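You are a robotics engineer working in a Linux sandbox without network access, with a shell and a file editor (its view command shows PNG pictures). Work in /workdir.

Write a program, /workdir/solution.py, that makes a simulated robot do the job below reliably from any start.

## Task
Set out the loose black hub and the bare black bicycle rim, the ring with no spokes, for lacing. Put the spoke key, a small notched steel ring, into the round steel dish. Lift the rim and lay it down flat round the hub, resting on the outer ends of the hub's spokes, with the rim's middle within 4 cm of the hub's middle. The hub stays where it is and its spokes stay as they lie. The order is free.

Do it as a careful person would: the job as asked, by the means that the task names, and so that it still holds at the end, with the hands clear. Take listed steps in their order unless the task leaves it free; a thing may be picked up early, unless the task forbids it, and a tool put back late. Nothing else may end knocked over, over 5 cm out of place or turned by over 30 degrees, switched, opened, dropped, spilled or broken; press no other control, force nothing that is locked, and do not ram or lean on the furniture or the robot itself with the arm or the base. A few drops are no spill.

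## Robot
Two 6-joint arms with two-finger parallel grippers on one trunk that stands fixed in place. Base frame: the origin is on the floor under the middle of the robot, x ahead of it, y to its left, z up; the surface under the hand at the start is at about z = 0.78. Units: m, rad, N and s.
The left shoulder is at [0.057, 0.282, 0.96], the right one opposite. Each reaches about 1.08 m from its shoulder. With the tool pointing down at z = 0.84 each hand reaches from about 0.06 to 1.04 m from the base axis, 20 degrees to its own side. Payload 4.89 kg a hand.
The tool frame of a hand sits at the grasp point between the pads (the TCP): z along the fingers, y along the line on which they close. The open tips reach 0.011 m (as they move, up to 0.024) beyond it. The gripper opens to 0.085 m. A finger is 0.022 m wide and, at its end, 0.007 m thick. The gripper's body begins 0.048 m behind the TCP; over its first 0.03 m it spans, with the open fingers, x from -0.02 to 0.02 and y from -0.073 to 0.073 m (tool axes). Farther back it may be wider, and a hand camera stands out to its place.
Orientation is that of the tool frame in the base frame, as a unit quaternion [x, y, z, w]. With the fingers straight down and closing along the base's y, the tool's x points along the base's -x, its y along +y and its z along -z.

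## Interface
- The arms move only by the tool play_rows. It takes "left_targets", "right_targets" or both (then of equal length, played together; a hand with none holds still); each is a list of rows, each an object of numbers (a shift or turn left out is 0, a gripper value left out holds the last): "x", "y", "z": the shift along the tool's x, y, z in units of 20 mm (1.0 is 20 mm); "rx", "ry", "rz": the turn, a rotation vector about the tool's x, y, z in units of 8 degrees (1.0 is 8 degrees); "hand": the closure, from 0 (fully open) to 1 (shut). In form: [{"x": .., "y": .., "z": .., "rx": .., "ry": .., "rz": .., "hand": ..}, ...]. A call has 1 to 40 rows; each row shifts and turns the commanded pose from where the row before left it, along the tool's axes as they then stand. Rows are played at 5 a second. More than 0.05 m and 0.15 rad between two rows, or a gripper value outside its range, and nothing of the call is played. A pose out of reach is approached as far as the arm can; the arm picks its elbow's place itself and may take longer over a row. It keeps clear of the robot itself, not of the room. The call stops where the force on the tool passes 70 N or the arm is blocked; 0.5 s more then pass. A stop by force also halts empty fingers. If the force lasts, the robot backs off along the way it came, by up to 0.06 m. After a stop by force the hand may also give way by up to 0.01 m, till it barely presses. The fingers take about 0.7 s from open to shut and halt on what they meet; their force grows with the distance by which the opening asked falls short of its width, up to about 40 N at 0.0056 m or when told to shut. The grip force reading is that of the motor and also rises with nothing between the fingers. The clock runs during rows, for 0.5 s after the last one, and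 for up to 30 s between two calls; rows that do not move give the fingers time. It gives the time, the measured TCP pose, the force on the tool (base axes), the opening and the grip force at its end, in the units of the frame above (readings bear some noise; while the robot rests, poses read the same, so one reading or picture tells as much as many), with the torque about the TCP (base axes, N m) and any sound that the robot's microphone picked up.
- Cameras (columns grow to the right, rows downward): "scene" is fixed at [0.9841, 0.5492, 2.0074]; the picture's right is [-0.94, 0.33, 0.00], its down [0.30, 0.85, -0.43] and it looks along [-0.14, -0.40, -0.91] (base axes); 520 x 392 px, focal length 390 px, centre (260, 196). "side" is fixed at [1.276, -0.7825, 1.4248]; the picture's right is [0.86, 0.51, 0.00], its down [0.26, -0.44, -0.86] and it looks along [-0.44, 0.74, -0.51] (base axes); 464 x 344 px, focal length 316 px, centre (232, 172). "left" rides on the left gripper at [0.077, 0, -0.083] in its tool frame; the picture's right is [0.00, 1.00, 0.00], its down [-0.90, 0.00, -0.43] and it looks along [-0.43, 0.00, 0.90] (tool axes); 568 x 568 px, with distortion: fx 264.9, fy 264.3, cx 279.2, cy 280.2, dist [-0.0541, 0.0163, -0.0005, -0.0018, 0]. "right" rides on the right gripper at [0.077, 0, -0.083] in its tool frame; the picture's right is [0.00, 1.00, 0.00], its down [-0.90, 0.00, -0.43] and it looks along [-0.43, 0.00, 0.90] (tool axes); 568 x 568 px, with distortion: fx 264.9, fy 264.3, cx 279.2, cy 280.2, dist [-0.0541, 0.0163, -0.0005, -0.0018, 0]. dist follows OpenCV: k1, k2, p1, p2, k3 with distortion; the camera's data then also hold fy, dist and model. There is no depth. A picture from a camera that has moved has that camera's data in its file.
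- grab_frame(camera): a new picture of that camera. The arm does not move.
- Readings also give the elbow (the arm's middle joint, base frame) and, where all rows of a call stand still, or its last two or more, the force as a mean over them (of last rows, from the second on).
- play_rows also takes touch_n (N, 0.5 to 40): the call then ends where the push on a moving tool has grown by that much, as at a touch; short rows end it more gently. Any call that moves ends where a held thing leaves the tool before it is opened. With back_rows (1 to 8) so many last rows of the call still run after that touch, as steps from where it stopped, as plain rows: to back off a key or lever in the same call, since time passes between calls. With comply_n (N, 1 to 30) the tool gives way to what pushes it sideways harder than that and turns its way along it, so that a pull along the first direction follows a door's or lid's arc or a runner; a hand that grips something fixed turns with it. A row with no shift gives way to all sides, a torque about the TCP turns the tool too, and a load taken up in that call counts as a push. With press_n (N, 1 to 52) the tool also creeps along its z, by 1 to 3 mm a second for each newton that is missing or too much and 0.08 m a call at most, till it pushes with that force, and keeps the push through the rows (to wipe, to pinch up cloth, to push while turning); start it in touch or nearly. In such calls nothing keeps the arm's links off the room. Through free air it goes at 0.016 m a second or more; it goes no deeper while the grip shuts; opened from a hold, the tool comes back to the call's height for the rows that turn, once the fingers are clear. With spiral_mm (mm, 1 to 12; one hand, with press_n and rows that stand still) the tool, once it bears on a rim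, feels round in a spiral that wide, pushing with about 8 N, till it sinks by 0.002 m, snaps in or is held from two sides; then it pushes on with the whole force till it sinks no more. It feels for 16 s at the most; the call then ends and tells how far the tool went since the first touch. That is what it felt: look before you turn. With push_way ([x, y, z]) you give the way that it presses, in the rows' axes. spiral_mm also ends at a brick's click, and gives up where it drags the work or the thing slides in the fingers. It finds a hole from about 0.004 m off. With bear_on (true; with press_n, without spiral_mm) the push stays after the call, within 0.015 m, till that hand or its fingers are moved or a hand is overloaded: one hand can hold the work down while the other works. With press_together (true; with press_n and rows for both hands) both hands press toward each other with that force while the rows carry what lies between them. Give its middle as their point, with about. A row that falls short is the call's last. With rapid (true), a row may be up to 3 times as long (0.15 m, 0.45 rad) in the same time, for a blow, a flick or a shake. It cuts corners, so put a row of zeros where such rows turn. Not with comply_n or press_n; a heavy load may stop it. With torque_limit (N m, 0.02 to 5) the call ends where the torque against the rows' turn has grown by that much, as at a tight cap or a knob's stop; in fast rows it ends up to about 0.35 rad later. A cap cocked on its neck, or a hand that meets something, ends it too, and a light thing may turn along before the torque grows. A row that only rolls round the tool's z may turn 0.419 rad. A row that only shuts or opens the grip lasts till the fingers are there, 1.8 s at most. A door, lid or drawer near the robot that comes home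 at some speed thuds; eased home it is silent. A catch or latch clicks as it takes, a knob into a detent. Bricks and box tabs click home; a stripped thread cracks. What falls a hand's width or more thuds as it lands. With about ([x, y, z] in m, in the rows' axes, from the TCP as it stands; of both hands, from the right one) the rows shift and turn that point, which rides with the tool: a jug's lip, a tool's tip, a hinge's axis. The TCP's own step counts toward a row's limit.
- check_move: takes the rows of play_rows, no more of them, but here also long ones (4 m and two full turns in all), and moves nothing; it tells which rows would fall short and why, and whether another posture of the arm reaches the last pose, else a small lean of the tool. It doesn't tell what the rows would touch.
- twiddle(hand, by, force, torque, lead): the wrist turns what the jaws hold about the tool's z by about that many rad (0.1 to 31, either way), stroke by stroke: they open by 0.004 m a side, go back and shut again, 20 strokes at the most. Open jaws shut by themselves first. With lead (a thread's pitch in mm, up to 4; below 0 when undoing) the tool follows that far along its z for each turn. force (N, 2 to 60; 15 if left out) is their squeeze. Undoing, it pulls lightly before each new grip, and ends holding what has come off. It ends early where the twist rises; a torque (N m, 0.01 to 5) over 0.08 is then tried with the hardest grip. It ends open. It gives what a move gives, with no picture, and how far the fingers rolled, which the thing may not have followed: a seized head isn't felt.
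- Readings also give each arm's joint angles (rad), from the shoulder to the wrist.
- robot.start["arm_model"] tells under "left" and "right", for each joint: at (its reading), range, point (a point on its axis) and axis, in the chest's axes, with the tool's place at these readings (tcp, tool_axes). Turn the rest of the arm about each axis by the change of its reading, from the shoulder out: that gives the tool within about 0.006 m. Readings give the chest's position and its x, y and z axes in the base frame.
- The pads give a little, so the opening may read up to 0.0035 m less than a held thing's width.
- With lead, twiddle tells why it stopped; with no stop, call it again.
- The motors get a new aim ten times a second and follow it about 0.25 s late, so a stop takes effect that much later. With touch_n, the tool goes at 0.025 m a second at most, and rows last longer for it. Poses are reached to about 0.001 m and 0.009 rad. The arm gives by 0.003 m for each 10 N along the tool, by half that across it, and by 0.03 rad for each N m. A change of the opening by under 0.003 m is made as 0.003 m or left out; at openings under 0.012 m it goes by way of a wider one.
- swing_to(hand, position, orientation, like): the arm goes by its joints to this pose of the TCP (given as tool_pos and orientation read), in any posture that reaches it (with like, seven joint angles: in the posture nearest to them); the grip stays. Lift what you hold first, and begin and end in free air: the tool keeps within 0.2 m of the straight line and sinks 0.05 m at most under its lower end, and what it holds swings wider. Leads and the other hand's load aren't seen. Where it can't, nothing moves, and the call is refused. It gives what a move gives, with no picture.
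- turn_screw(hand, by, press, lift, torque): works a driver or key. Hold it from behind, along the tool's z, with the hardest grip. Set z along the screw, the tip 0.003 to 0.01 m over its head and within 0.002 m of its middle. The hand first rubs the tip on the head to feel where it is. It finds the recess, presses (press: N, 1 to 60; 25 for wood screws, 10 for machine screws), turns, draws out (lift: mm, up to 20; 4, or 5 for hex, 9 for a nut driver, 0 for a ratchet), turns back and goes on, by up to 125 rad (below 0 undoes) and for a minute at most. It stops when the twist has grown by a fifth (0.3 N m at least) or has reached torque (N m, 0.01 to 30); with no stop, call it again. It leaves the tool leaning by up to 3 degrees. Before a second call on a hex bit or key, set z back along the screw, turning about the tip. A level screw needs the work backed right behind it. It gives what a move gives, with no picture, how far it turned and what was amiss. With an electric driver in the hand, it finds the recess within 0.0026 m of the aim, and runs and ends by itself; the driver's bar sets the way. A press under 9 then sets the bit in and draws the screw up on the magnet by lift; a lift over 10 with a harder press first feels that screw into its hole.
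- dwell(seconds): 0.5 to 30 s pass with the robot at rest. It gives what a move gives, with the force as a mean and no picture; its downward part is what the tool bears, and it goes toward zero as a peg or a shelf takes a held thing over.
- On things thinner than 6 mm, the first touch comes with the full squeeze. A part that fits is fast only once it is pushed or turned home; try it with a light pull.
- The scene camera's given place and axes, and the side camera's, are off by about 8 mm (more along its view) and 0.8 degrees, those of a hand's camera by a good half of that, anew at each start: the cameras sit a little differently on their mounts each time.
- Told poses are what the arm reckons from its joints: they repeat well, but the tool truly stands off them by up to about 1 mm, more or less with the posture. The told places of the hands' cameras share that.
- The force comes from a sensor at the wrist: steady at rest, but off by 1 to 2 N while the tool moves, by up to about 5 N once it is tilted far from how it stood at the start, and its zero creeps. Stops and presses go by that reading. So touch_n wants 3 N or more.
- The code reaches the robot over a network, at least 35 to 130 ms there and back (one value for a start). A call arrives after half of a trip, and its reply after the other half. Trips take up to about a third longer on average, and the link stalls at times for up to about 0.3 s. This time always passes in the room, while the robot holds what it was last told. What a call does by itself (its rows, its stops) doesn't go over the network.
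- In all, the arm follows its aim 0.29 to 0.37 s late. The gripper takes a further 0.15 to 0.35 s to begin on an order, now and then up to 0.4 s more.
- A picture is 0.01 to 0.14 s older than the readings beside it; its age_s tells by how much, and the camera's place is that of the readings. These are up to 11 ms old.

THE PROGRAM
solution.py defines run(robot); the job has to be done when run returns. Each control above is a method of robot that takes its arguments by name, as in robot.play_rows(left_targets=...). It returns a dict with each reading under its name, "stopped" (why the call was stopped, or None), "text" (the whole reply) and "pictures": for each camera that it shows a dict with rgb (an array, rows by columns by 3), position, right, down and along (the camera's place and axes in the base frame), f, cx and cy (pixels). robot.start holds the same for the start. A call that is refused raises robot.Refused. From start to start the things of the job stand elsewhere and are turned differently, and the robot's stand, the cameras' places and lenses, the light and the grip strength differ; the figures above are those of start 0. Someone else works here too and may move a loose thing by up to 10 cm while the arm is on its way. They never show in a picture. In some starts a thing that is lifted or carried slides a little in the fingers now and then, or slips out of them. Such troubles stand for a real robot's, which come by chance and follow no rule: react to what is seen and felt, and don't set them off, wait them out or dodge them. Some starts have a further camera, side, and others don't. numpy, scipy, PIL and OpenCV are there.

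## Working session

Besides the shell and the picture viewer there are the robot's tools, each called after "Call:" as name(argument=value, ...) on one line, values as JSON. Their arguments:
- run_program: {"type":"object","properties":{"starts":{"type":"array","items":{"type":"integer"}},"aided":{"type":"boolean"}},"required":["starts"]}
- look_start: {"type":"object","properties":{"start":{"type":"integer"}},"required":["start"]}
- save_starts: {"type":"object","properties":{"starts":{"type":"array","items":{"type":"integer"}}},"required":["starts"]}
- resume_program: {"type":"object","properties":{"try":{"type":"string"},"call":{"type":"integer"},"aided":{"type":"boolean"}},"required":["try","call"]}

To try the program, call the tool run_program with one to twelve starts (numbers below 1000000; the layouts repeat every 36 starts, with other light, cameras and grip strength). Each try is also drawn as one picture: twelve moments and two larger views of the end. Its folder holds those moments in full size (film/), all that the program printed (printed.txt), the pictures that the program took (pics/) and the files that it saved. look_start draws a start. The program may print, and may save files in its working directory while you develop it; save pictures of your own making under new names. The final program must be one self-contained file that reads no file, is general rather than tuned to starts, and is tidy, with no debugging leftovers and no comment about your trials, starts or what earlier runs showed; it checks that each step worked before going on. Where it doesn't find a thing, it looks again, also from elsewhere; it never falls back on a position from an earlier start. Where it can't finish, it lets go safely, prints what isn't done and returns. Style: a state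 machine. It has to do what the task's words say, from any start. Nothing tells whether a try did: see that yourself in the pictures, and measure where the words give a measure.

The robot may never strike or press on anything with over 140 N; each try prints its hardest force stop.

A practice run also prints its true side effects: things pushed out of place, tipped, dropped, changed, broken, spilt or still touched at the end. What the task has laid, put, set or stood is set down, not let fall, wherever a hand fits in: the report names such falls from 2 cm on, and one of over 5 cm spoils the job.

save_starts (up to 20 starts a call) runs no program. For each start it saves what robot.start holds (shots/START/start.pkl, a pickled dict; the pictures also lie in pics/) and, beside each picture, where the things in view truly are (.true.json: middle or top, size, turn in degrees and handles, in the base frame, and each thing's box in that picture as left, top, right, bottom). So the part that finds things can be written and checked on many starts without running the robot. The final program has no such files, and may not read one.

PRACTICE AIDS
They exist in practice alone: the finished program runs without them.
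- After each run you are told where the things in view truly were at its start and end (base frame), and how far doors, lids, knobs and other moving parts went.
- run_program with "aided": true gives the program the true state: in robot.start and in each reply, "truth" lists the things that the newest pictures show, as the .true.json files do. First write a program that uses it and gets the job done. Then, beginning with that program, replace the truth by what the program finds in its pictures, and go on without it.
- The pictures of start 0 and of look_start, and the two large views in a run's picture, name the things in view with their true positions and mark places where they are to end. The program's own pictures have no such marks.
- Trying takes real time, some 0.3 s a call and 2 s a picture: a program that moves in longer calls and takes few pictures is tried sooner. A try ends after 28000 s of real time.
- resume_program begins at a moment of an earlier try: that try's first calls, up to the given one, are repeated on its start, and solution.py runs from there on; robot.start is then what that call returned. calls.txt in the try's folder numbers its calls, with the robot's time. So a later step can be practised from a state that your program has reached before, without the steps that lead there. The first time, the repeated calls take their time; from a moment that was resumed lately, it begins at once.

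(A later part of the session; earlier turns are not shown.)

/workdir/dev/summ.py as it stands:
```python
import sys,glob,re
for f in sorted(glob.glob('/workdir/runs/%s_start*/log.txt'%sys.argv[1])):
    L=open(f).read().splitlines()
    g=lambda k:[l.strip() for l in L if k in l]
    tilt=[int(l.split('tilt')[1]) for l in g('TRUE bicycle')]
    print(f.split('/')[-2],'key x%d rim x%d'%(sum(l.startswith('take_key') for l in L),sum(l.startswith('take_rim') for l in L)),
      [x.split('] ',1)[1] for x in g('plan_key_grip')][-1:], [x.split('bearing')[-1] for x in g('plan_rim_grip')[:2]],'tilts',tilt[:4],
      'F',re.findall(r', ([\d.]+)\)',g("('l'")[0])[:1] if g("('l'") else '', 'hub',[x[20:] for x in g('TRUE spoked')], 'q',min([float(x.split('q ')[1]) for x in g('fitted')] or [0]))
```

```bash
cd /workdir && cp dev/clean.py dev/clean_v1.py; python3 dev/summ.py 018; for s in 14 25 26; do echo == $s; sed -n '/^seek_rim/,$p' runs/018_start$s/log.txt | grep -v -E "^ +(find_hub|find_dish|calibrate)" | cut -c1-200 | head -42; done
```

```text
018_start14 key x1 rim x2 ['yaw -10 slide [-0.023  0.019  0.002] dab []'] [' 74 z [ 0.33   0.089 -0.94 ]', ' 74 z [ 0.56   0.157 -0.814]'] tilts [7, 0, 8, 8] F ['33.3'] hub [] q 0.74
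018_start25 key x1 rim x1 ['yaw 0 slide [0.    0.    0.002] dab []'] [' 75 z [ 0.168  0.045 -0.985]', ' 81 z [ 0.515  0.084 -0.853]'] tilts [1, 2, 3, 0] F ['45.1'] hub [] q 0.69
018_start26 key x3 rim x1 ['yaw 0 slide [0.    0.    0.002] dab []'] [' 75 z [ 0.  0. -1.]', ' 94 z [ 0.485  0.193 -0.853]'] tilts [0, 1, 1, 0] F ['41.0'] hub [] q 0.79
018_start3 key x1 rim x1 ['yaw 0 slide [-0.023  0.019  0.002] dab []'] [' 75 z [ 0.168  0.045 -0.985]', ' 84 z [ 0.498 -0.044 -0.866]'] tilts [1, 1, 1, 0] F ['40.2'] hub [] q 0.68
018_start31 key x1 rim x1 ['yaw 0 slide [-0.03   0.     0.002] dab []'] [' 75 z [ 0.168  0.045 -0.985]', ' 86 z [ 0.506  0.128 -0.853]'] tilts [0, 0, 0, 1] F ['35.7'] hub [] q 0.76
018_start34 key x1 rim x1 ['yaw 40 slide [-0.014 -0.037  0.002] dab [array([-0.017,  0.006,  0.   ])]'] [' 75 z [ 0.168  0.045 -0.985]', ' 86 z [ 0.512  0.274 -0.814]'] tilts [1, 4, 4, 1] F ['20.8'] hub [] q 0.73
== 14
seek_rim 59.8
     find_rim #19 [1.09  0.246] 0.75
     fitted 1 [1.096 0.246 0.801] [-0.1  0.5] q 1.00
judge_rim 68.5
take_rim 68.5
     plan_rim_grip #19 bearing 74 z [ 0.33   0.089 -0.94 ]
     plan_rim_grip #19 bearing 74 z [ 0.56   0.157 -0.814]
     fitted 3 [1.096 0.246 0.801] [-0.2  0.4] q 0.77
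carry_rim 80.8
      TRUE bicycle rim [1.097 0.246 0.799] -> [1.086 0.243 0.832] tilt 7
    play 82.9 stopped in row 7 (left hand): the held thing left the tool; th ('l', [1.0113, 0.5151, 0.8783], [0.0, -0.2, -0.1], 0.0, 33.3) ('r', [1.0085, -0.027, 0.887], [0.3, 0.9, -5.6], 0.012, 40.8)
release_rim 82.9
      TRUE bicycle rim [1.087 0.243 0.832] -> [1.086 0.247 0.799] tilt 0
    play 90.2 stopped in row 25 (right hand): the force on the tool changed  ('r', [1.0083, -0.0266, 0.8218], [0.3, 0.9, -3.1], 0.0124, 40.9)
seek_rim 94.5
     find_rim #23 [1.08  0.248] 0.72
     fitted 1 [1.085 0.248 0.8  ] [-0.1  0.3] q 1.00
judge_rim 102.9
take_rim 102.9
     plan_rim_grip #23 bearing 74 z [ 0.33   0.089 -0.94 ]
     plan_rim_grip #23 bearing 76 z [ 0.552  0.181 -0.814]
     fitted 3 [1.085 0.248 0.801] [-0.1  0.5] q 0.74
carry_rim 115.8
      TRUE bicycle rim [1.086 0.248 0.799] -> [1.061 0.249 0.885] tilt 8
    play 118.5  ('l', [0.9837, 0.5177, 0.9083], [-1.5, 2.6, -5.1], 0.0137, 40.7) ('r', [0.9942, -0.0286, 0.9184], [0.7, -2.0, -5.4], 0.0141, 40.7)
      TRUE bicycle rim [1.061 0.249 0.885] -> [0.687 0.291 0.885] tilt 8
    play 126.1  ('l', [0.5877, 0.5528, 0.9115], [-2.0, 2.5, -3.7], 0.0128, 40.6) ('r', [0.6458, 0.0094, 0.9186], [1.6, -1.5, -6.4], 0.0141, 41.0)
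      TRUE bicycle rim [0.687 0.291 0.885] -> [0.688 0.292 0.818] tilt 4
    play 128.2  ('l', [0.5885, 0.5538, 0.8385], [-1.6, 3.4, -1.3], 0.0132, 41.0) ('r', [0.6452, 0.0104, 0.8452], [1.7, -3.2, -4.6], 0.0137, 41.1)
release_rim 128.2
      TRUE bicycle rim [0.688 0.292 0.818] -> [0.689 0.292 0.803] tilt 0
    play 130.8 stopped in row 10 (right hand): the force on the tool changed  ('l', [0.5886, 0.5534, 0.8163], [-0.6, 0.8, -2.3], 0.0132, 41.3) ('r', [0.6449, 0.0101, 0.8269], [-0.1, -0.3, -0.7], 0.013
seek_rim 134.1
     find_rim #27 [0.688 0.291] 0.83
     fitted 1 [0.689 0.292 0.803] [-0.3 -0.5] q 0.99
judge_rim 141.3
seek_key 141.3
     find_key #28 [ 0.483 -0.075] 0.76
finish 147.1
END 150.3 True True {'spoke key': array([ 0.482, -0.075,  0.798]), 'steel parts dish': array([ 0.481, -0.077,  0.801]), 'bicycle rim': array([0.689, 0.292, 0.802]), 'spoked rear hub': array([0.687, 0.
== 25
seek_rim 53.6
     find_rim #18 [1.043 0.246] 0.76
     fitted 1 [1.046 0.246 0.801] [-0.2  0.1] q 1.00
judge_rim 62.3
take_rim 62.3
     plan_rim_grip #18 bearing 75 z [ 0.168  0.045 -0.985]
     plan_rim_grip #18 bearing 81 z [ 0.515  0.084 -0.853]
     fitted 3 [1.046 0.246 0.801] [-0.4  0.2] q 0.69
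carry_rim 74.9
      TRUE bicycle rim [1.046 0.246 0.799] -> [1.02  0.246 0.896] tilt 1
    play 77.7  ('l', [0.9456, 0.5162, 0.9072], [-0.4, -3.1, -4.5], 0.0136, 45.1) ('r', [0.9776, -0.0307, 0.9149], [1.1, 3.8, -4.3], 0.0124, 45.3)
      TRUE bicycle rim [1.02  0.246 0.896] -> [0.634 0.29  0.892] tilt 2
    play 85.5  ('l', [0.5387, 0.5538, 0.9081], [-0.3, -2.6, -3.4], 0.0132, 45.2) ('r', [0.6178, 0.0103, 0.9138], [0.9, 3.0, -4.9], 0.0124, 45.0)
      TRUE bicycle rim [0.634 0.29  0.892] -> [0.634 0.291 0.816] tilt 3
    play 87.6  ('l', [0.5385, 0.5541, 0.8339], [-2.0, 0.2, -1.8], 0.0132, 45.0) ('r', [0.6189, 0.0103, 0.8407], [1.6, 0.8, -4.2], 0.0124, 44.9)
release_rim 87.6
      TRUE bicycle rim [0.634 0.291 0.816] -> [0.635 0.291 0.803] tilt 0
    play 89.8 stopped in row 8 (right hand): the force on the tool changed b ('l', [0.5382, 0.5539, 0.8183], [-1.3, 1.1, -3.2], 0.0132, 44.4) ('r', [0.6193, 0.0102, 0.8253], [2.1, -1.6, -2.1], 0.0124,
    play 91.1 stopped in row 3 (left hand): the force on the tool changed by ('l', [0.5383, 0.5544, 0.8176], [-0.9, 1.9, -2.3], 0.0132, 44.3)
    play 92.5 stopped in row 4 (right hand): the force on the tool changed b ('r', [0.6199, 0.0101, 0.8246], [0.9, -1.4, -1.7], 0.0124, 44.3)
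    play 93.8 stopped in row 4 (left hand): the force on the tool changed by ('l', [0.5388, 0.5539, 0.816], [-0.8, 1.2, -2.0], 0.0132, 44.6)
    play 95.0 stopped in row 3 (right hand): the force on the tool changed b ('r', [0.6203, 0.0096, 0.8243], [1.0, -0.7, -2.0], 0.0124, 44.9)
    play 96.2 stopped in row 3 (right hand): the force on the tool changed b ('r', [0.6204, 0.0097, 0.8243], [0.6, -1.0, -2.9], 0.0124, 45.0)
seek_rim 99.8
     find_rim #22 [0.636 0.29 ] 0.80
     fitted 1 [0.637 0.291 0.803] [-0.3 -0.6] q 0.99
judge_rim 107.3
seek_key 107.3
     find_key #23 [ 0.421 -0.036] 0.70
finish 112.8
END 115.6 True True {'spoke key': array([ 0.42 , -0.035,  0.798]), 'steel parts dish': array([ 0.424, -0.036,  0.801]), 'bicycle rim': array([0.636, 0.291, 0.802]), 'spoked rear hub': array([0.637, 0.
== 26
seek_rim 83.9
     find_rim #24 [0.994 0.247] 0.79
     fitted 1 [0.996 0.246 0.8  ] [-0.1 -0.5] q 1.00
judge_rim 93.0
take_rim 93.0
     plan_rim_grip #24 bearing 75 z [ 0.  0. -1.]
     plan_rim_grip #24 bearing 94 z [ 0.485  0.193 -0.853]
     fitted 3 [0.996 0.246 0.8  ] [-0.2 -0.1] q 0.79
carry_rim 106.5
      TRUE bicycle rim [0.996 0.246 0.799] -> [0.971 0.245 0.898] tilt 0
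    play 109.2  ('l', [0.8996, 0.5165, 0.9078], [-2.1, 1.9, -4.1], 0.0136, 41.0) ('r', [0.9904, -0.0355, 0.9152], [2.6, -1.5, -2.4], 0.0128, 41.7)
      TRUE bicycle rim [0.971 0.245 0.898] -> [0.585 0.29  0.893] tilt 1
    play 116.9  ('l', [0.5142, 0.561, 0.9087], [-2.4, 0.7, -3.6], 0.0128, 41.7) ('r', [0.6047, 0.0078, 0.9147], [2.2, -0.3, -2.8], 0.0128, 41.8)
      TRUE bicycle rim [0.585 0.29  0.893] -> [0.584 0.29  0.818] tilt 1
    play 119.1  ('l', [0.5138, 0.5614, 0.834], [-2.6, 0.4, -3.0], 0.0132, 41.9) ('r', [0.6046, 0.0084, 0.8402], [2.1, -0.5, -2.5], 0.0128, 41.3)
release_rim 119.1
      TRUE bicycle rim [0.584 0.29  0.818] -> [0.585 0.29  0.803] tilt 0
    play 121.2 stopped in row 8 (right hand): the force on the tool changed b ('l', [0.5142, 0.5614, 0.8174], [-1.2, 0.1, -3.0], 0.0128, 41.2) ('r', [0.6047, 0.0085, 0.8257], [1.9, 0.2, -0.2], 0.0128,
    play 122.5 stopped in row 3 (left hand): the force on the tool changed by ('l', [0.5145, 0.5616, 0.8154], [-1.4, -0.1, -2.2], 0.0128, 42.0)
    play 123.8 stopped in row 3 (right hand): the force on the tool changed b ('r', [0.6047, 0.0081, 0.8251], [0.1, 0.4, 0.0], 0.0128, 41.7)
    play 125.0 stopped in row 3 (right hand): the force on the tool changed b ('r', [0.6046, 0.0081, 0.8251], [0.1, 1.2, 0.7], 0.0128, 41.5)
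    play 126.2 stopped in row 3 (right hand): the force on the tool changed b ('r', [0.6047, 0.008, 0.8251], [0.1, 1.3, 0.8], 0.0128, 41.9)
seek_rim 129.8
     find_rim #28 [0.585 0.291] 0.82
     fitted 1 [0.586 0.29  0.803] [-0.1 -0.8] q 0.99
judge_rim 137.2
seek_key 137.2
     find_key #29 [ 0.337 -0.018] 0.78
finish 142.3
END 145.1 True True {'spoke key': array([ 0.337, -0.018,  0.798]), 'steel parts dish': array([ 0.335, -0.019,  0.801]), 'bicycle rim': array([0.585, 0.29 , 0.802]), 'spoked rear hub': array([0.587, 0.
```

```bash
cd /workdir && ls && wc -l src/*.py solution.py && cat src/view.py src/find.py
```

```text
dev
pics
runs
shots
solution.py
src
start0
  162 src/find.py
  289 src/job.py
  104 src/motion.py
   96 src/plan.py
  194 src/view.py
  911 solution.py
 1756 total
import collections
import functools
import itertools

import cv2
import numpy as np
from numpy.linalg import norm
from scipy.spatial.transform import Rotation

UP = np.array([0.0, 0.0, 1.0])
HANDS = ('left', 'right')
OTHER = {'left': 'right', 'right': 'left'}
FULL_OPENING = 0.085
CAMERA_PLACE = np.array([0.077, 0.0, -0.083])

TABLE = 0.78
MAT = TABLE + 0.004
DISH_RADIUS, DISH_TOP, DISH_FLOOR = 0.075, TABLE + 0.042, TABLE + 0.013
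KEY_RADIUS, KEY_HOLE, KEY_HEIGHT = 0.02, 0.0105, 0.009
HUB_AXIS, HUB_TOP, SPOKE_LENGTH = TABLE + 0.032, TABLE + 0.06, 0.28
RIM_RADIUS, RIM_HEIGHT = 0.28, 0.03
RIM_INSIDE = ((-0.003, -0.0145), (-0.0055, -0.005), (-0.0055, 0.005), (-0.003, 0.0145))
RIM_OUTSIDE = ((0.007, -0.015), (0.007, 0.015))

KEY_OPENING, KEY_WIDTHS = 0.056, (0.034, 0.047)
RIM_OPENING, RIM_RELEASE, RIM_WIDTHS = 0.045, 0.032, (0.008, 0.024)
RIM_LIFT = 0.1
RIM_HOVER = np.array([-0.025, 0.0, RIM_LIFT])
MOST_TRIES = 30

PARKED = {hand: (np.array([0.42, y, 1.1]), np.diag([-1.0, 1.0, -1.0])) for hand, y in zip(HANDS, (0.65, -0.3))}
CALIBRATION_POSES = ((0.52, 0.1, 1.12, 0.0), (0.48, 0.0, 1.0, -1.2), (0.54, -0.08, 1.02, 0.0), (0.46, 0.0, 1.04, 1.4))
BENCH_LOOKOUTS = ((0.4, -0.15), (0.4, 0.2), (0.27, 0.2), (0.27, -0.15), (0.4, -0.45), (0.62, -0.15), (0.62, 0.25))
HUB_LOOKOUTS = ((0.6, 0.25), (0.75, 0.25), (0.45, 0.25), (0.6, 0.0), (0.6, 0.45))
RIM_LOOKOUTS = ((1.05, 0.25), (0.85, 0.25), (0.6, 0.25), (0.95, 0.0))


def turn(vector):
    return Rotation.from_rotvec(vector).as_matrix()


def tip_reach(opening):
    """How far the finger tips reach beyond the TCP."""
    return np.interp(opening, [0.02, 0.042, 0.055, 0.068, 0.085], [0.024, 0.0223, 0.02, 0.017, 0.011])


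def box(xs, ys, zs):
    return np.array(list(itertools.product(xs, ys, zs)))


class View:
    """A picture of a hand camera, with the gripper masked out."""

    def __init__(self, picture, tool, opening, mount):
        self.rgb = np.asarray(picture['rgb'], np.float32)
        self.told_axes = np.array([picture['right'], picture['down'], picture['along']]).T
        self.told_position = np.array(picture['position'])
        self.focal = np.array([picture['f'], picture.get('fy', picture['f'])])
        self.centre = np.array([picture['cx'], picture['cy']])
        self.dist = np.array(picture.get('dist', np.zeros(5)), float)
        self.remount(mount)
        self.free = self.free_pixels(tool, opening)

    def remount(self, mount):
        """Apply a correction (turn, shift; camera axes) to the camera's told place."""
        self.axes = self.told_axes @ turn(mount[:3])
        self.position = self.told_position + self.told_axes @ mount[3:]

    def project(self, points):
        local = (points - self.position) @ self.axes
        depth = np.maximum(local[..., 2], 1e-3)
        x, y = (np.clip(local[..., i] / depth, -2.5, 2.5) for i in (0, 1))
        k1, k2, p1, p2, k3 = self.dist
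        r2 = x * x + y * y
        gain = 1 + r2 * (k1 + r2 * (k2 + r2 * k3))
        u = x * gain + 2 * p1 * x * y + p2 * (r2 + 2 * x * x)
        v = y * gain + 2 * p2 * x * y + p1 * (r2 + 2 * y * y)
        return np.stack([u, v], -1) * self.focal + self.centre

    def on_plane(self, pixels, z):
        """The points at height z that these pixels show."""
        matrix = np.array([[self.focal[0], 0, self.centre[0]], [0, self.focal[1], self.centre[1]], [0, 0, 1]])
        flat = cv2.undistortPoints(np.reshape(pixels, (-1, 1, 2)).astype(float), matrix, self.dist)[:, 0]
        rays = np.c_[flat, np.ones(len(flat))] @ self.axes.T
        return self.position + rays * (z - self.position[2]) / rays[:, 2:]

    def free_pixels(self, tool, opening):
        position, axes = tool
        half, tip = opening / 2, tip_reach(opening)
        parts = [box((-0.02, 0.024), (-0.04, 0.04), (-0.07, -0.048))]
        for side in (-1, 1):
            parts.append(box((-0.011, 0.011), (side * (half - 0.001), side * (half + 0.009)), (tip - 0.04, tip + 0.001)))
            parts.append(np.r_[box((-0.02, 0.016), (side * half, side * (half + 0.024)), [tip - 0.036]),
                               box((-0.02, 0.02), (side * 0.008, side * 0.075), [-0.068])])
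        hidden = np.zeros(self.rgb.shape[:2], np.uint8)
        for part in parts:
            outline = cv2.convexHull(self.project(position + part @ axes.T).astype(np.int32))
            cv2.fillConvexPoly(hidden, outline, 1)
        hidden = cv2.dilate(np.maximum.accumulate(hidden, 0), np.ones((9, 9), np.uint8))
        return (1 - hidden).astype(np.float32)

    def at_pixels(self, image, pixels):
        """The image's values at a grid of pixels, and which of them show the room."""
        pixels = pixels.astype(np.float32)
        return (cv2.remap(image, pixels, None, cv2.INTER_LINEAR, borderMode=cv2.BORDER_REPLICATE),
                cv2.remap(self.free, pixels, None, cv2.INTER_LINEAR) > 0.99)


class Plan:
    """A view redrawn from straight above, true to scale for what lies at height z."""

    def __init__(self, view, centre, half, cell, z):
        steps = np.arange(-round(half / cell), round(half / cell) + 1) * cell
        x, y = np.meshgrid(centre[0] + steps, centre[1] + steps, indexing='ij')
        self.cell = cell
        self.points = np.dstack([x, y, np.full_like(x, z)])
        blur = 0.4 * cell * view.focal[0] / max(view.position[2] - z, 0.05)
        image = cv2.GaussianBlur(view.rgb, (0, 0), blur) if blur > 0.6 else view.rgb
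        self.rgb, self.seen = view.at_pixels(image, view.project(self.points))
        self.light = np.log(self.rgb.max(2) + 12)

    def under(self, image, offsets):
        """A map's values at these offsets from its middle."""
        cells = np.clip(np.rint(offsets / self.cell).astype(int) + len(image) // 2, 0, len(image) - 1)
        return image[cells[..., 0], cells[..., 1]]

    def edges(self):
        """The edges' directions, as complex numbers of twice their angle, and the cells where they are known."""
        light = smooth(self.light, 0.7)
        edges = (cv2.Sobel(light, -1, 0, 1) + 1j * cv2.Sobel(light, -1, 1, 0)) ** 2
        seen = cv2.erode(self.seen.astype(np.uint8), np.ones((5, 5)))
        return edges / (np.abs(edges) + 0.15 ** 2) * seen, seen


def smooth(image, sigma):
    return cv2.GaussianBlur(image.astype(np.float32), (0, 0), sigma)


def peak(scores):
    """The best cell of a score map, to a fraction of a cell, and its score."""
    i, j = np.unravel_index(np.argmax(scores), scores.shape)
    place = np.array([i, j], float)
    if 0 < i < scores.shape[0] - 1 and 0 < j < scores.shape[1] - 1:
        for axis, (a, b, c) in enumerate((scores[i - 1:i + 2, j], scores[i, j - 1:j + 2])):
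            place[axis] += 0.5 * (a - c) / min(a - 2 * b + c, -1e-9)
    return place, scores[i, j]


def robust_fit(errors, spread, scales):
    """The parameters, each expected within its spread of zero, that make most errors small."""
    spread = np.array(spread)
    values = np.zeros(len(spread))
    for scale in scales:
        now = errors(values * spread) / scale
        jacobian = np.array([errors((values + step) * spread) / scale - now for step in 0.01 * np.eye(len(spread))]) / 0.01
        weighted = jacobian / (1 + now ** 2) * min(1, 40 / max(len(now), 1))
        values -= np.linalg.solve(weighted @ jacobian.T + np.eye(len(spread)), weighted @ now + values)
    return values * spread


def shared_marks(first, second):
    """Pixels of marks on the table that both views show."""
    size, search = 16, 18
    plans = [Plan(view, (first.position + second.position) / 2, 0.3, 0.001, TABLE) for view in (first, second)]
    a, b = (smooth(plan.light, 1.2) - smooth(plan.light, 7) for plan in plans)
    width = 2 * (size + search) + 1
    usable = cv2.erode((plans[0].seen & plans[1].seen).astype(np.uint8), np.ones((width, width)), borderValue=0)
    here, there = [], []
    for i, j in np.argwhere(usable[::14, ::14]) * 14:
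        patch = a[i - size:i + size + 1, j - size:j + size + 1]
        window = b[i - size - search:i + size + search + 1, j - size - search:j + size + search + 1]
        scores = cv2.matchTemplate(window, patch, cv2.TM_CCOEFF_NORMED)
        place, score = peak(scores)
        if score > 0.7 and np.sum(scores > score - 0.15) < 40:
            here.append(plans[0].points[i, j])
            there.append(here[-1] + np.r_[place - search, 0] * plans[0].cell)
    return first.project(np.reshape(here, (-1, 3))), second.project(np.reshape(there, (-1, 3)))


def calibrate(views):
    """The correction of a camera's mount under which its views agree about the table, or None."""
    pairs = [(a, b, *shared_marks(a, b)) for a, b in itertools.combinations(views, 2)]
    pairs = [pair for pair in pairs if len(pair[2]) > 10]
    if len(pairs) < 3:
        return None

    def errors(mount):
        for view in views:
            view.remount(mount)
        return np.concatenate([(a.on_plane(p, TABLE) - b.on_plane(q, TABLE))[:, :2].ravel() for a, b, p, q in pairs])

    mount = robust_fit(errors, [0.008] * 3 + [0.005] * 3, np.geomspace(0.005, 0.0003, 12))
    return mount if np.median(np.abs(errors(mount))) < 0.001 else None
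def stencil(half, cell):
    steps = np.arange(-round(half / cell), round(half / cell) + 1) * cell
    return np.meshgrid(steps, steps, indexing='ij')


def total(image, kernel):
    return cv2.filter2D(image.astype(np.float32), -1, kernel.astype(np.float32), borderType=cv2.BORDER_CONSTANT)


def likeness(plan, patterns, window, least_seen):
    """For each cell, how well the light in the window round it correlates with the best of the patterns."""
    light = (plan.light - plan.light.mean()) * plan.seen
    count = np.maximum(total(plan.seen, window), 1)
    mean = total(light, window) / count
    variance = np.maximum(total(light ** 2, window) / count - mean ** 2, 0) + 0.03 ** 2
    best = np.zeros_like(mean)
    for pattern in patterns:
        pattern = smooth(pattern, 0.7)
        level = total(plan.seen, pattern * window) / count
        spread = np.maximum(total(plan.seen, pattern ** 2 * window) / count - level ** 2, 1e-3)
        best = np.maximum(best, (total(light, pattern * window) / count - mean * level) / np.sqrt(variance * spread))
    return best * (count > least_seen * window.sum())


def circling(plan, window, least_seen):
    """For each cell, how well the edges in the window run round it (1) rather than towards it (-1)."""
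    edges, seen = plan.edges
    x, y = stencil(len(window) // 2, 1)
    angle = 2 * np.arctan2(y, x)
    count = np.maximum(total(seen, window), 1)
    agreement = total(edges.real, np.cos(angle) * window) + total(edges.imag, np.sin(angle) * window)
    return agreement / count * (count > least_seen * window.sum())


def roundness(plan, inner, outer, least_seen):
    radius = np.hypot(*stencil(outer, plan.cell))
    return np.maximum(circling(plan, (radius > inner) & (radius < outer), least_seen), 0)


def best_place(plan, scores):
    place, score = peak(scores)
    return plan.points[0, 0] + np.r_[place, 0] * plan.cell, score


def find_key(view, near, within, floor=TABLE):
    """The likeliest place of a ring with a round hole and eight dark notches, and its score."""
    plan = Plan(view, near, within + KEY_RADIUS, 0.001, floor + KEY_HEIGHT)
    x, y = stencil(KEY_RADIUS, plan.cell)
    radius, angle = np.hypot(x, y), np.arctan2(y, x)
    faces = [np.abs((angle + phase) % (np.pi / 4) - np.pi / 8) * radius > 0.0015 for phase in np.radians(range(0, 45, 5))]
    notches = likeness(plan, faces, (radius > 0.0145) & (radius < 0.0195), 0.6)
    return best_place(plan, np.sqrt(notches * roundness(plan, KEY_HOLE - 0.0015, KEY_HOLE + 0.0015, 0.6)))


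def find_dish(view, near, within, least_seen=0.7):
    """The likeliest place of a round lip over a round floor, and its score."""
    lip, foot = (Plan(view, near, within + DISH_RADIUS, 0.0015, z) for z in (DISH_TOP, TABLE + 0.003))
    scores = roundness(lip, DISH_RADIUS - 0.005, DISH_RADIUS + 0.002, least_seen) * roundness(foot, 0.059, 0.067, least_seen)
    return best_place(lip, np.sqrt(scores))


def find_hub(view, near, within):
    """The likeliest place of a dark barrel with a fan of spokes on either side, and its score."""
    plan = Plan(view, near, within + 0.12, 0.003, HUB_AXIS)
    x, y = stencil(0.2, plan.cell)
    scores = []
    for angle in np.radians(range(0, 180, 9)):
        along, side = np.abs(x * np.cos(angle) + y * np.sin(angle)), y * np.cos(angle) - x * np.sin(angle)
        across = np.abs(side)
        barrel = (along < 0.046) & (across < 0.011)
        flanges = (np.abs(along - 0.033) < 0.009) & (across < 0.022)
        axle = (along > 0.066) & (along < 0.09) & (across < 0.005)
        shape = likeness(plan, [~(barrel | flanges | axle)], (along < 0.097) & (across < 0.026), 0.8)
        fan = (across > 0.06) & (np.hypot(x, y) < 0.2) & (along < 0.03 + 0.3 * across)
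        spokes = np.minimum(*(-circling(plan, fan & (side * sign > 0), 0.3) for sign in (-1, 1)))
        scores.append(np.sqrt(shape * np.maximum(spokes, 0)))
    return best_place(plan, np.max(scores, 0))


def find_rim(view, near, within):
    """The likeliest middle of a thin dark ring of the rim's size, and its score."""
    plan = Plan(view, near, within + RIM_RADIUS, 0.005, MAT + RIM_HEIGHT / 2 + 0.005)
    off = np.abs(np.hypot(*stencil(RIM_RADIUS + 0.035, plan.cell)) - RIM_RADIUS)
    return best_place(plan, likeness(plan, [off > 0.011], off < 0.032, 0.4))


class Rim:
    """The rim's pose: its middle, and its tilt as a rotation vector."""

    def __init__(self, middle, tilt=(0, 0)):
        self.middle, self.tilt = np.array(middle), np.array(tilt)
        self.axes = turn(np.r_[tilt, 0])

    def points(self, bearings, out=0.0, up=0.0):
        """Points of the wall; bearings count from the side facing the robot towards the left."""
        ring = np.stack([-np.cos(bearings), np.sin(bearings), np.zeros_like(bearings)], -1)
        return self.middle + (ring * (RIM_RADIUS + out) + UP * up) @ self.axes.T

    def outline(self, view, bearings, normals, section=RIM_INSIDE + RIM_OUTSIDE):
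        """Where the two outlines of a part of the wall lie in the picture, measured along the normals."""
        corners = [np.sum(view.project(self.points(bearings, *corner)) * normals, 1) for corner in section]
        return np.array([np.min(corners, 0), np.max(corners, 0)])

    def sight(self, view, within):
        """Seek the wall across its expected course; give the sightings and the share that lie as expected."""
        bearings = np.radians(np.arange(0, 360, 2.0))
        points = self.points(bearings)
        pixels = view.project(points)
        course = view.project(self.points(bearings + 0.01)) - pixels
        normals = course[:, ::-1] * [1, -1] / np.maximum(norm(course, axis=1, keepdims=True), 1e-9)
        scale = norm(points - view.position, axis=1) / view.focal[0]
        shifts = np.linspace(-within, within, 41) / scale[:, None]
        light = smooth(np.log(view.rgb.max(2) + 12), 0.8)

        def light_at(places):
            offsets = (places - np.sum(pixels * normals, 1))[:, None] + shifts
            return view.at_pixels(light, pixels[:, None] + offsets[..., None] * normals[:, None])

        # The top of the wall may shine as bright as the table; the side that faces the camera is always dark.
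        whole = self.outline(view, bearings, normals)
        from_inside = np.sum((view.position - points) * (points - self.middle), 1) < 0
        side = np.where(from_inside, *(self.outline(view, bearings, normals, part) for part in (RIM_INSIDE, RIM_OUTSIDE)))
        contrast, seen = 1, True
        for i, outward in enumerate((-1.5, 1.5)):
            steps = [np.maximum(light_at(edge + outward)[0] - light_at(edge - outward)[0], 0) for edge in (whole[i], side[i])]
            contrast = contrast * np.sqrt(steps[0] + steps[1] * (np.abs(whole[i] - side[i]) > 2)[:, None])
            seen = seen & light_at(whole[i] + outward)[1][:, 20]
        shift = shifts[np.arange(len(shifts)), contrast.argmax(1)]
        found = seen & (contrast.max(1) > 0.15)
        agreeing = np.sum(found & (np.abs(shift) * scale < 0.004)) / max(seen.sum(), 10)
        return [part[found] for part in (bearings, normals, whole.mean(0) + shift, scale)], agreeing

    def fitted(self, views, spread):
        """This pose refined on the views, and the least share of the visible wall that agrees with it."""
        rim = self
        for within in (spread, spread / 2, 0.008, 0.005):
            sights = [rim.sight(view, within)[0] for view in views]

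            def errors(change):
                trial = Rim(rim.middle + change[:3], rim.tilt + change[3:])
                gaps = [(trial.outline(view, bearings, normals).mean(0) - places) * scale
                        for view, (bearings, normals, places, scale) in zip(views, sights)]
                lowest = trial.middle[2] - RIM_HEIGHT / 2 - RIM_RADIUS * np.hypot(norm(trial.tilt), 0.004)
                return np.concatenate(gaps + [np.full(10, 0.3 * (lowest - MAT))])

            change = robust_fit(errors, [within, within, within / 2, 2 * within, 2 * within], np.geomspace(within / 2, 0.001, 5))
            rim = Rim(rim.middle + change[:3], rim.tilt + change[3:])
        return rim, min(rim.sight(view, 0.02)[1] for view in views)

    def grip(self, bearing, lean, pitch, margin):
        """A pose that pinches the wall, leaning along it and pitched inwards, the tips a margin over its underside."""
        out = np.array([-np.cos(bearing), np.sin(bearing), 0])
        ahead = np.sign(bearing) * np.cross(out, UP)
        axes = turn(np.cross(UP, out) * pitch) @ turn(np.cross(ahead, UP) * lean) @ np.c_[-ahead, np.cross(UP, ahead), -UP]
        position = RIM_RADIUS * out - 0.012 * axes[:, 2]
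        position[2] = margin - RIM_HEIGHT / 2 + np.abs(axes[2]) @ (0.011, 0.03, 0.022)
        return self.middle + self.axes @ position, self.axes @ axes

    def carried(self, pose, middle, yaw):
        """Where a hand that holds the rim goes when the rim goes to lie level at middle, turned by yaw."""
        rotation = turn(UP * yaw) @ self.axes.T
        return middle + rotation @ (pose[0] - self.middle), rotation @ pose[1]
```

```bash
cd /workdir && cat src/plan.py src/motion.py
```

```text
def facing_down(yaw=0.0, lean=0.0):
    """Tool axes with the fingers down, the camera towards the robot; lean points them ahead."""
    return turn(UP * yaw) @ turn([0, -lean, 0]) @ np.diag([-1.0, 1.0, -1.0])


def flat_distance(a, b):
    return norm((np.asarray(a) - b)[..., :2], axis=-1)


def at_height(point, z):
    return np.array([point[0], point[1], z])


def long_marks(plan, key):
    """The cells round the key that show spokes and other long outlines."""
    ground = np.log(cv2.medianBlur(plan.rgb.max(2).astype(np.uint8), 11) + 12.0)
    marks = (np.abs(plan.light - ground) > 0.12) & plan.seen & (flat_distance(plan.points, key) > KEY_RADIUS + 0.004)
    _, labels, sizes, _ = cv2.connectedComponentsWithStats(marks.astype(np.uint8))
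    return marks & (np.hypot(sizes[:, 2], sizes[:, 3]) * plan.cell > 0.025)[labels]


def spoke_over(plan, marks, key, hub):
    """The end and the direction of the outermost spoke that passes over the key, or None."""
    out = (key - hub)[:2]
    steps = np.arange(-0.12, 0.12, 0.002)
    spokes = []
    for angle in np.arctan2(out[1], out[0]) + np.radians(np.arange(-30, 30, 0.5)):
        along, across = np.array([np.cos(angle), np.sin(angle)]), np.array([-np.sin(angle), np.cos(angle)])
        reach = out @ along + steps
        shaft = steps[(reach > 0.08) & (reach < SPOKE_LENGTH - 0.015) & (np.abs(steps) > KEY_RADIUS + 0.004)]
        for offset in np.arange(-KEY_RADIUS - 0.001, KEY_RADIUS + 0.0015, 0.001):
            line = offset * across + np.outer(shaft, along)
            seen = plan.under(plan.seen, line)
            if abs(out @ across + offset) < 0.05 and seen.sum() > 20 and plan.under(marks, line)[seen].mean() > 0.85:
                spokes.append((key[:2] + offset * across + (SPOKE_LENGTH - out @ along) * along, along))
    return min(spokes, key=lambda spoke: spoke[0][0], default=None)


def plan_key_grip(view, key, dish, hub):
    """Where to pinch the key, the hand's yaw, and the way to take it into the open, as shifts from there."""
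    plan = Plan(view, key, 0.14, 0.001, key[2])
    marks = long_marks(plan, key)
    clutter = smooth(marks + 3.0 * (flat_distance(plan.points, dish) < DISH_RADIUS + 0.002), 1.5)
    x, y = stencil(0.045, plan.cell)
    overhead = total(clutter, np.hypot(x, y) < 0.036)
    slides = [np.zeros(2)] + [length * np.array([np.cos(way), np.sin(way)])
                              for length in (0.03, 0.05, 0.09) for way in np.radians(range(0, 360, 20))]
    spoke = None if hub is None else spoke_over(plan, marks, key, hub)
    if spoke is not None:
        end, along = spoke
        past_end = along * ((end - key[:2]) @ along + 2 * KEY_RADIUS)
        slides = [past_end] + (slides if flat_distance(key, hub) < SPOKE_LENGTH - 0.08 else [])

    options = []
    for yaw in np.radians(range(-90, 91, 10)):
        ahead = np.array([np.cos(yaw), np.sin(yaw)])
        along, across = np.abs(x * ahead[0] + y * ahead[1]), np.abs(y * ahead[0] - x * ahead[1])
        opened, shut = (total(clutter, (along < 0.013) & (across > KEY_RADIUS) & (across < outer))
                        for outer in (KEY_OPENING / 2 + 0.01, KEY_RADIUS + 0.01))
        for offset, slide in itertools.product((0 * ahead, 0.006 * ahead, -0.006 * ahead), slides):
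            cost = (2 * plan.under(opened, offset) + 2 * plan.under(shut, np.linspace(offset, offset + slide, 15)).mean()
                    + 0.3 * plan.under(overhead, slide) + 100 * norm(slide) + 3000 * norm(offset) + 4 * abs(yaw))
            options.append((cost, key + np.r_[offset, 0], yaw, slide))
    _, place, yaw, slide = min(options, key=lambda option: option[0])
    way = [np.r_[0, 0, 0.002], np.r_[slide, 0.002]]
    if spoke is not None and slide is past_end:
        # A spoke that drops off the key goes on quivering and wanders off, unless its end is steadied.
        over_end = end - key[:2]
        way += [np.r_[slide, 0.012], np.r_[over_end, 0.012]] + [np.r_[over_end, 0.0]] * 4 + [np.r_[over_end, 0.012]]
    return place, yaw, way


def clears_dish(pose, dish):
    """Whether the fingers, their links and the camera stay clear of the dish at this pose."""
    half = RIM_OPENING / 2
    corners = np.r_[box((-0.011, 0.011), (-half - 0.008, half + 0.008), (0.022, 0.005, -0.014)),
                    box((-0.02, 0.02), (-half - 0.024, half + 0.024), [-0.025]),
                    box((-0.02, 0.02), (-0.073, 0.073), [-0.05]),
                    box((0.06, 0.095), (-0.025, 0.025), [-0.065])]
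    points = pose[0] + corners @ pose[1].T
    return not np.any((points[:, 2] < DISH_TOP + 0.008) & (flat_distance(points, dish) < DISH_RADIUS + 0.008))


def plan_rim_grip(arm, side, widest, rim, hub, dish):
    """The most upright grip on this side that lies as far round the rim as the arm reaches, or None."""
    options = []
    for bearing, lean, pitch in itertools.product(np.arange(30, widest + 1, 2.5), (0, 10, 20, 30), (0, 10, 20)):
        over_spokes = flat_distance(rim.points(np.radians(side * bearing)), hub) < SPOKE_LENGTH + 0.05
        pose = rim.grip(*np.radians([side * bearing, lean, pitch]), 0.008 if over_spokes else 0.003)
        if dish is None or clears_dish(pose, dish):
            options.append((bearing - 0.2 * lean - 0.4 * pitch, pose))
    if not options:
        return None
    reached = np.all([arm.reaches([(position + offset, axes) for _, (position, axes) in options])
                      for offset in (0, UP * RIM_LIFT / 2, RIM_HOVER)], 0)
    return max(itertools.compress(options, reached), key=lambda option: option[0], default=(0, None))[1]
class Arm:
    """The kinematics of one arm, to tell which poses it reaches with its elbow still bent."""

    def __init__(self, start, hand):
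        model = start['arm_model'][hand]
        chest, axes = np.array(start['chest position']), np.array(start['chest axes'])
        joints = [i for i, (low, high) in enumerate(model['range']) if high > low]
        self.home = np.array(model['at'])[joints]
        self.limits = np.array(model['range'])[joints].T + [[0.24], [-0.1]]
        self.points = chest + np.array(model['point'])[joints] @ axes
        self.axes = np.array(model['axis'])[joints] @ axes
        self.tool = chest + np.array(model['tcp']) @ axes, (np.array(model['tool_axes']) @ axes).T

    def reaches(self, poses):
        positions, orientations = (np.array(part) for part in zip(*poses))
        angles = np.tile(self.home, (len(poses), 1))
        for _ in range(30):
            rotation, shift = np.tile(np.eye(3), (len(poses), 1, 1)), np.zeros((len(poses), 3))
            points, axes = [], []
            for point, axis, angle in zip(self.points, self.axes, (angles - self.home).T):
                points.append(rotation @ point + shift)
                axes.append(rotation @ axis)
                rotation = rotation @ turn(np.outer(angle, axis))
                shift = points[-1] - rotation @ point
            tcp = rotation @ self.tool[0] + shift
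            twist = Rotation.from_matrix(orientations @ (rotation @ self.tool[1]).mT).as_rotvec()
            error = np.c_[positions - tcp, 0.3 * twist]
            jacobian = np.stack([np.c_[np.cross(a, tcp - p), 0.3 * a] for p, a in zip(points, axes)], 2)
            step = (jacobian.mT @ np.linalg.solve(jacobian @ jacobian.mT + 1e-4 * np.eye(6), error[..., None]))[..., 0]
            angles = np.clip(angles + step / np.maximum(1, np.abs(step).max(1, keepdims=True) / 0.4), *self.limits)
        return np.linalg.norm(error, axis=1) < 0.001


class Hands:
    """Moves the hands along straight lines and keeps their last readings."""

    def __init__(self, robot):
        self.robot = robot
        self.reading = robot.start
        self.aim = {hand: self.tool(hand) for hand in HANDS}

    def tool(self, hand):
        return (np.array(self.reading[hand + '_tool_pos']),
                Rotation.from_quat(self.reading[hand + '_orientation']).as_matrix())

    def opening(self, hand):
        return self.reading[hand + '_opening']

    def holds(self, hand, widths):
        return widths[0] < self.opening(hand) < widths[1] and self.reading[hand + '_grasp_force'] > 8

    def play(self, rows, **options):
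        self.reading = self.robot.play_rows(**{hand + '_targets': part for hand, part in rows.items()}, **options)
        return not self.reading['stopped']

    def grip(self, hands, opening):
        for _ in range(3):
            self.play({hand: [{'hand': 1 - opening / FULL_OPENING}, {}] for hand in hands})
            hands = [hand for hand in hands if abs(self.opening(hand) - opening) > 0.004
                     and not (opening == 0 and self.holds(hand, (0, FULL_OPENING)))]
            if not hands:
                return

    def move(self, *legs, step=0.045, opening=None, loaded=False, **options):
        """Go through the legs, each a pose for every hand that moves; tell whether nothing stopped it.

        Loaded hands give way a little, so their rows are reckoned from the last aim and not from the readings.
        """
        rows = {hand: [] for hand in legs[0]}
        if not loaded:
            self.aim.update({hand: self.tool(hand) for hand in rows})
        for leg in legs:
            shifts = {hand: np.asarray(leg[hand][0]) - self.aim[hand][0] for hand in rows}
            turns = {hand: Rotation.from_matrix(self.aim[hand][1].T @ leg[hand][1]).as_rotvec() for hand in rows}
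            count = 1 + int(max(max(norm(shifts[hand]) / step, norm(turns[hand]) / 0.14) for hand in rows))
            for hand in rows:
                for i in range(count):
                    axes = self.aim[hand][1] @ turn(turns[hand] * i / count)
                    values = np.r_[shifts[hand] @ axes / 0.02, np.degrees(turns[hand]) / 8] / count
                    rows[hand].append(dict(zip(('x', 'y', 'z', 'rx', 'ry', 'rz'), values.tolist())))
                self.aim[hand] = np.asarray(leg[hand][0]), leg[hand][1]
        if opening is not None:
            for part in rows.values():
                part[0]['hand'] = 1 - opening / FULL_OPENING
        for first in range(0, len(next(iter(rows.values()))), 40):
            if not self.play({hand: part[first:first + 40] for hand, part in rows.items()}, **options):
                self.aim.update({hand: self.tool(hand) for hand in rows})
                return False
        return True

    def shift(self, hands, offset, loaded=False, **options):
        poses = {hand: self.aim[hand] if loaded else self.tool(hand) for hand in hands}
        return self.move({hand: (position + offset, axes) for hand, (position, axes) in poses.items()},
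                         loaded=loaded, **options)

    def set_down(self, hands, lowest, touch_n):
        """Lower the hands together until one of them feels the ground or reaches its lowest height."""
        room = min(self.tool(hand)[0][2] - lowest[hand] for hand in hands)
        return not self.shift(hands, -UP * max(room, 0), loaded=True, step=0.003, touch_n=touch_n)

    def at(self, poses, tolerance):
        return all(norm(self.tool(hand)[0] - position) < tolerance
                   and Rotation.from_matrix(self.tool(hand)[1].T @ axes).magnitude() < 0.06
                   for hand, (position, axes) in poses.items())
```

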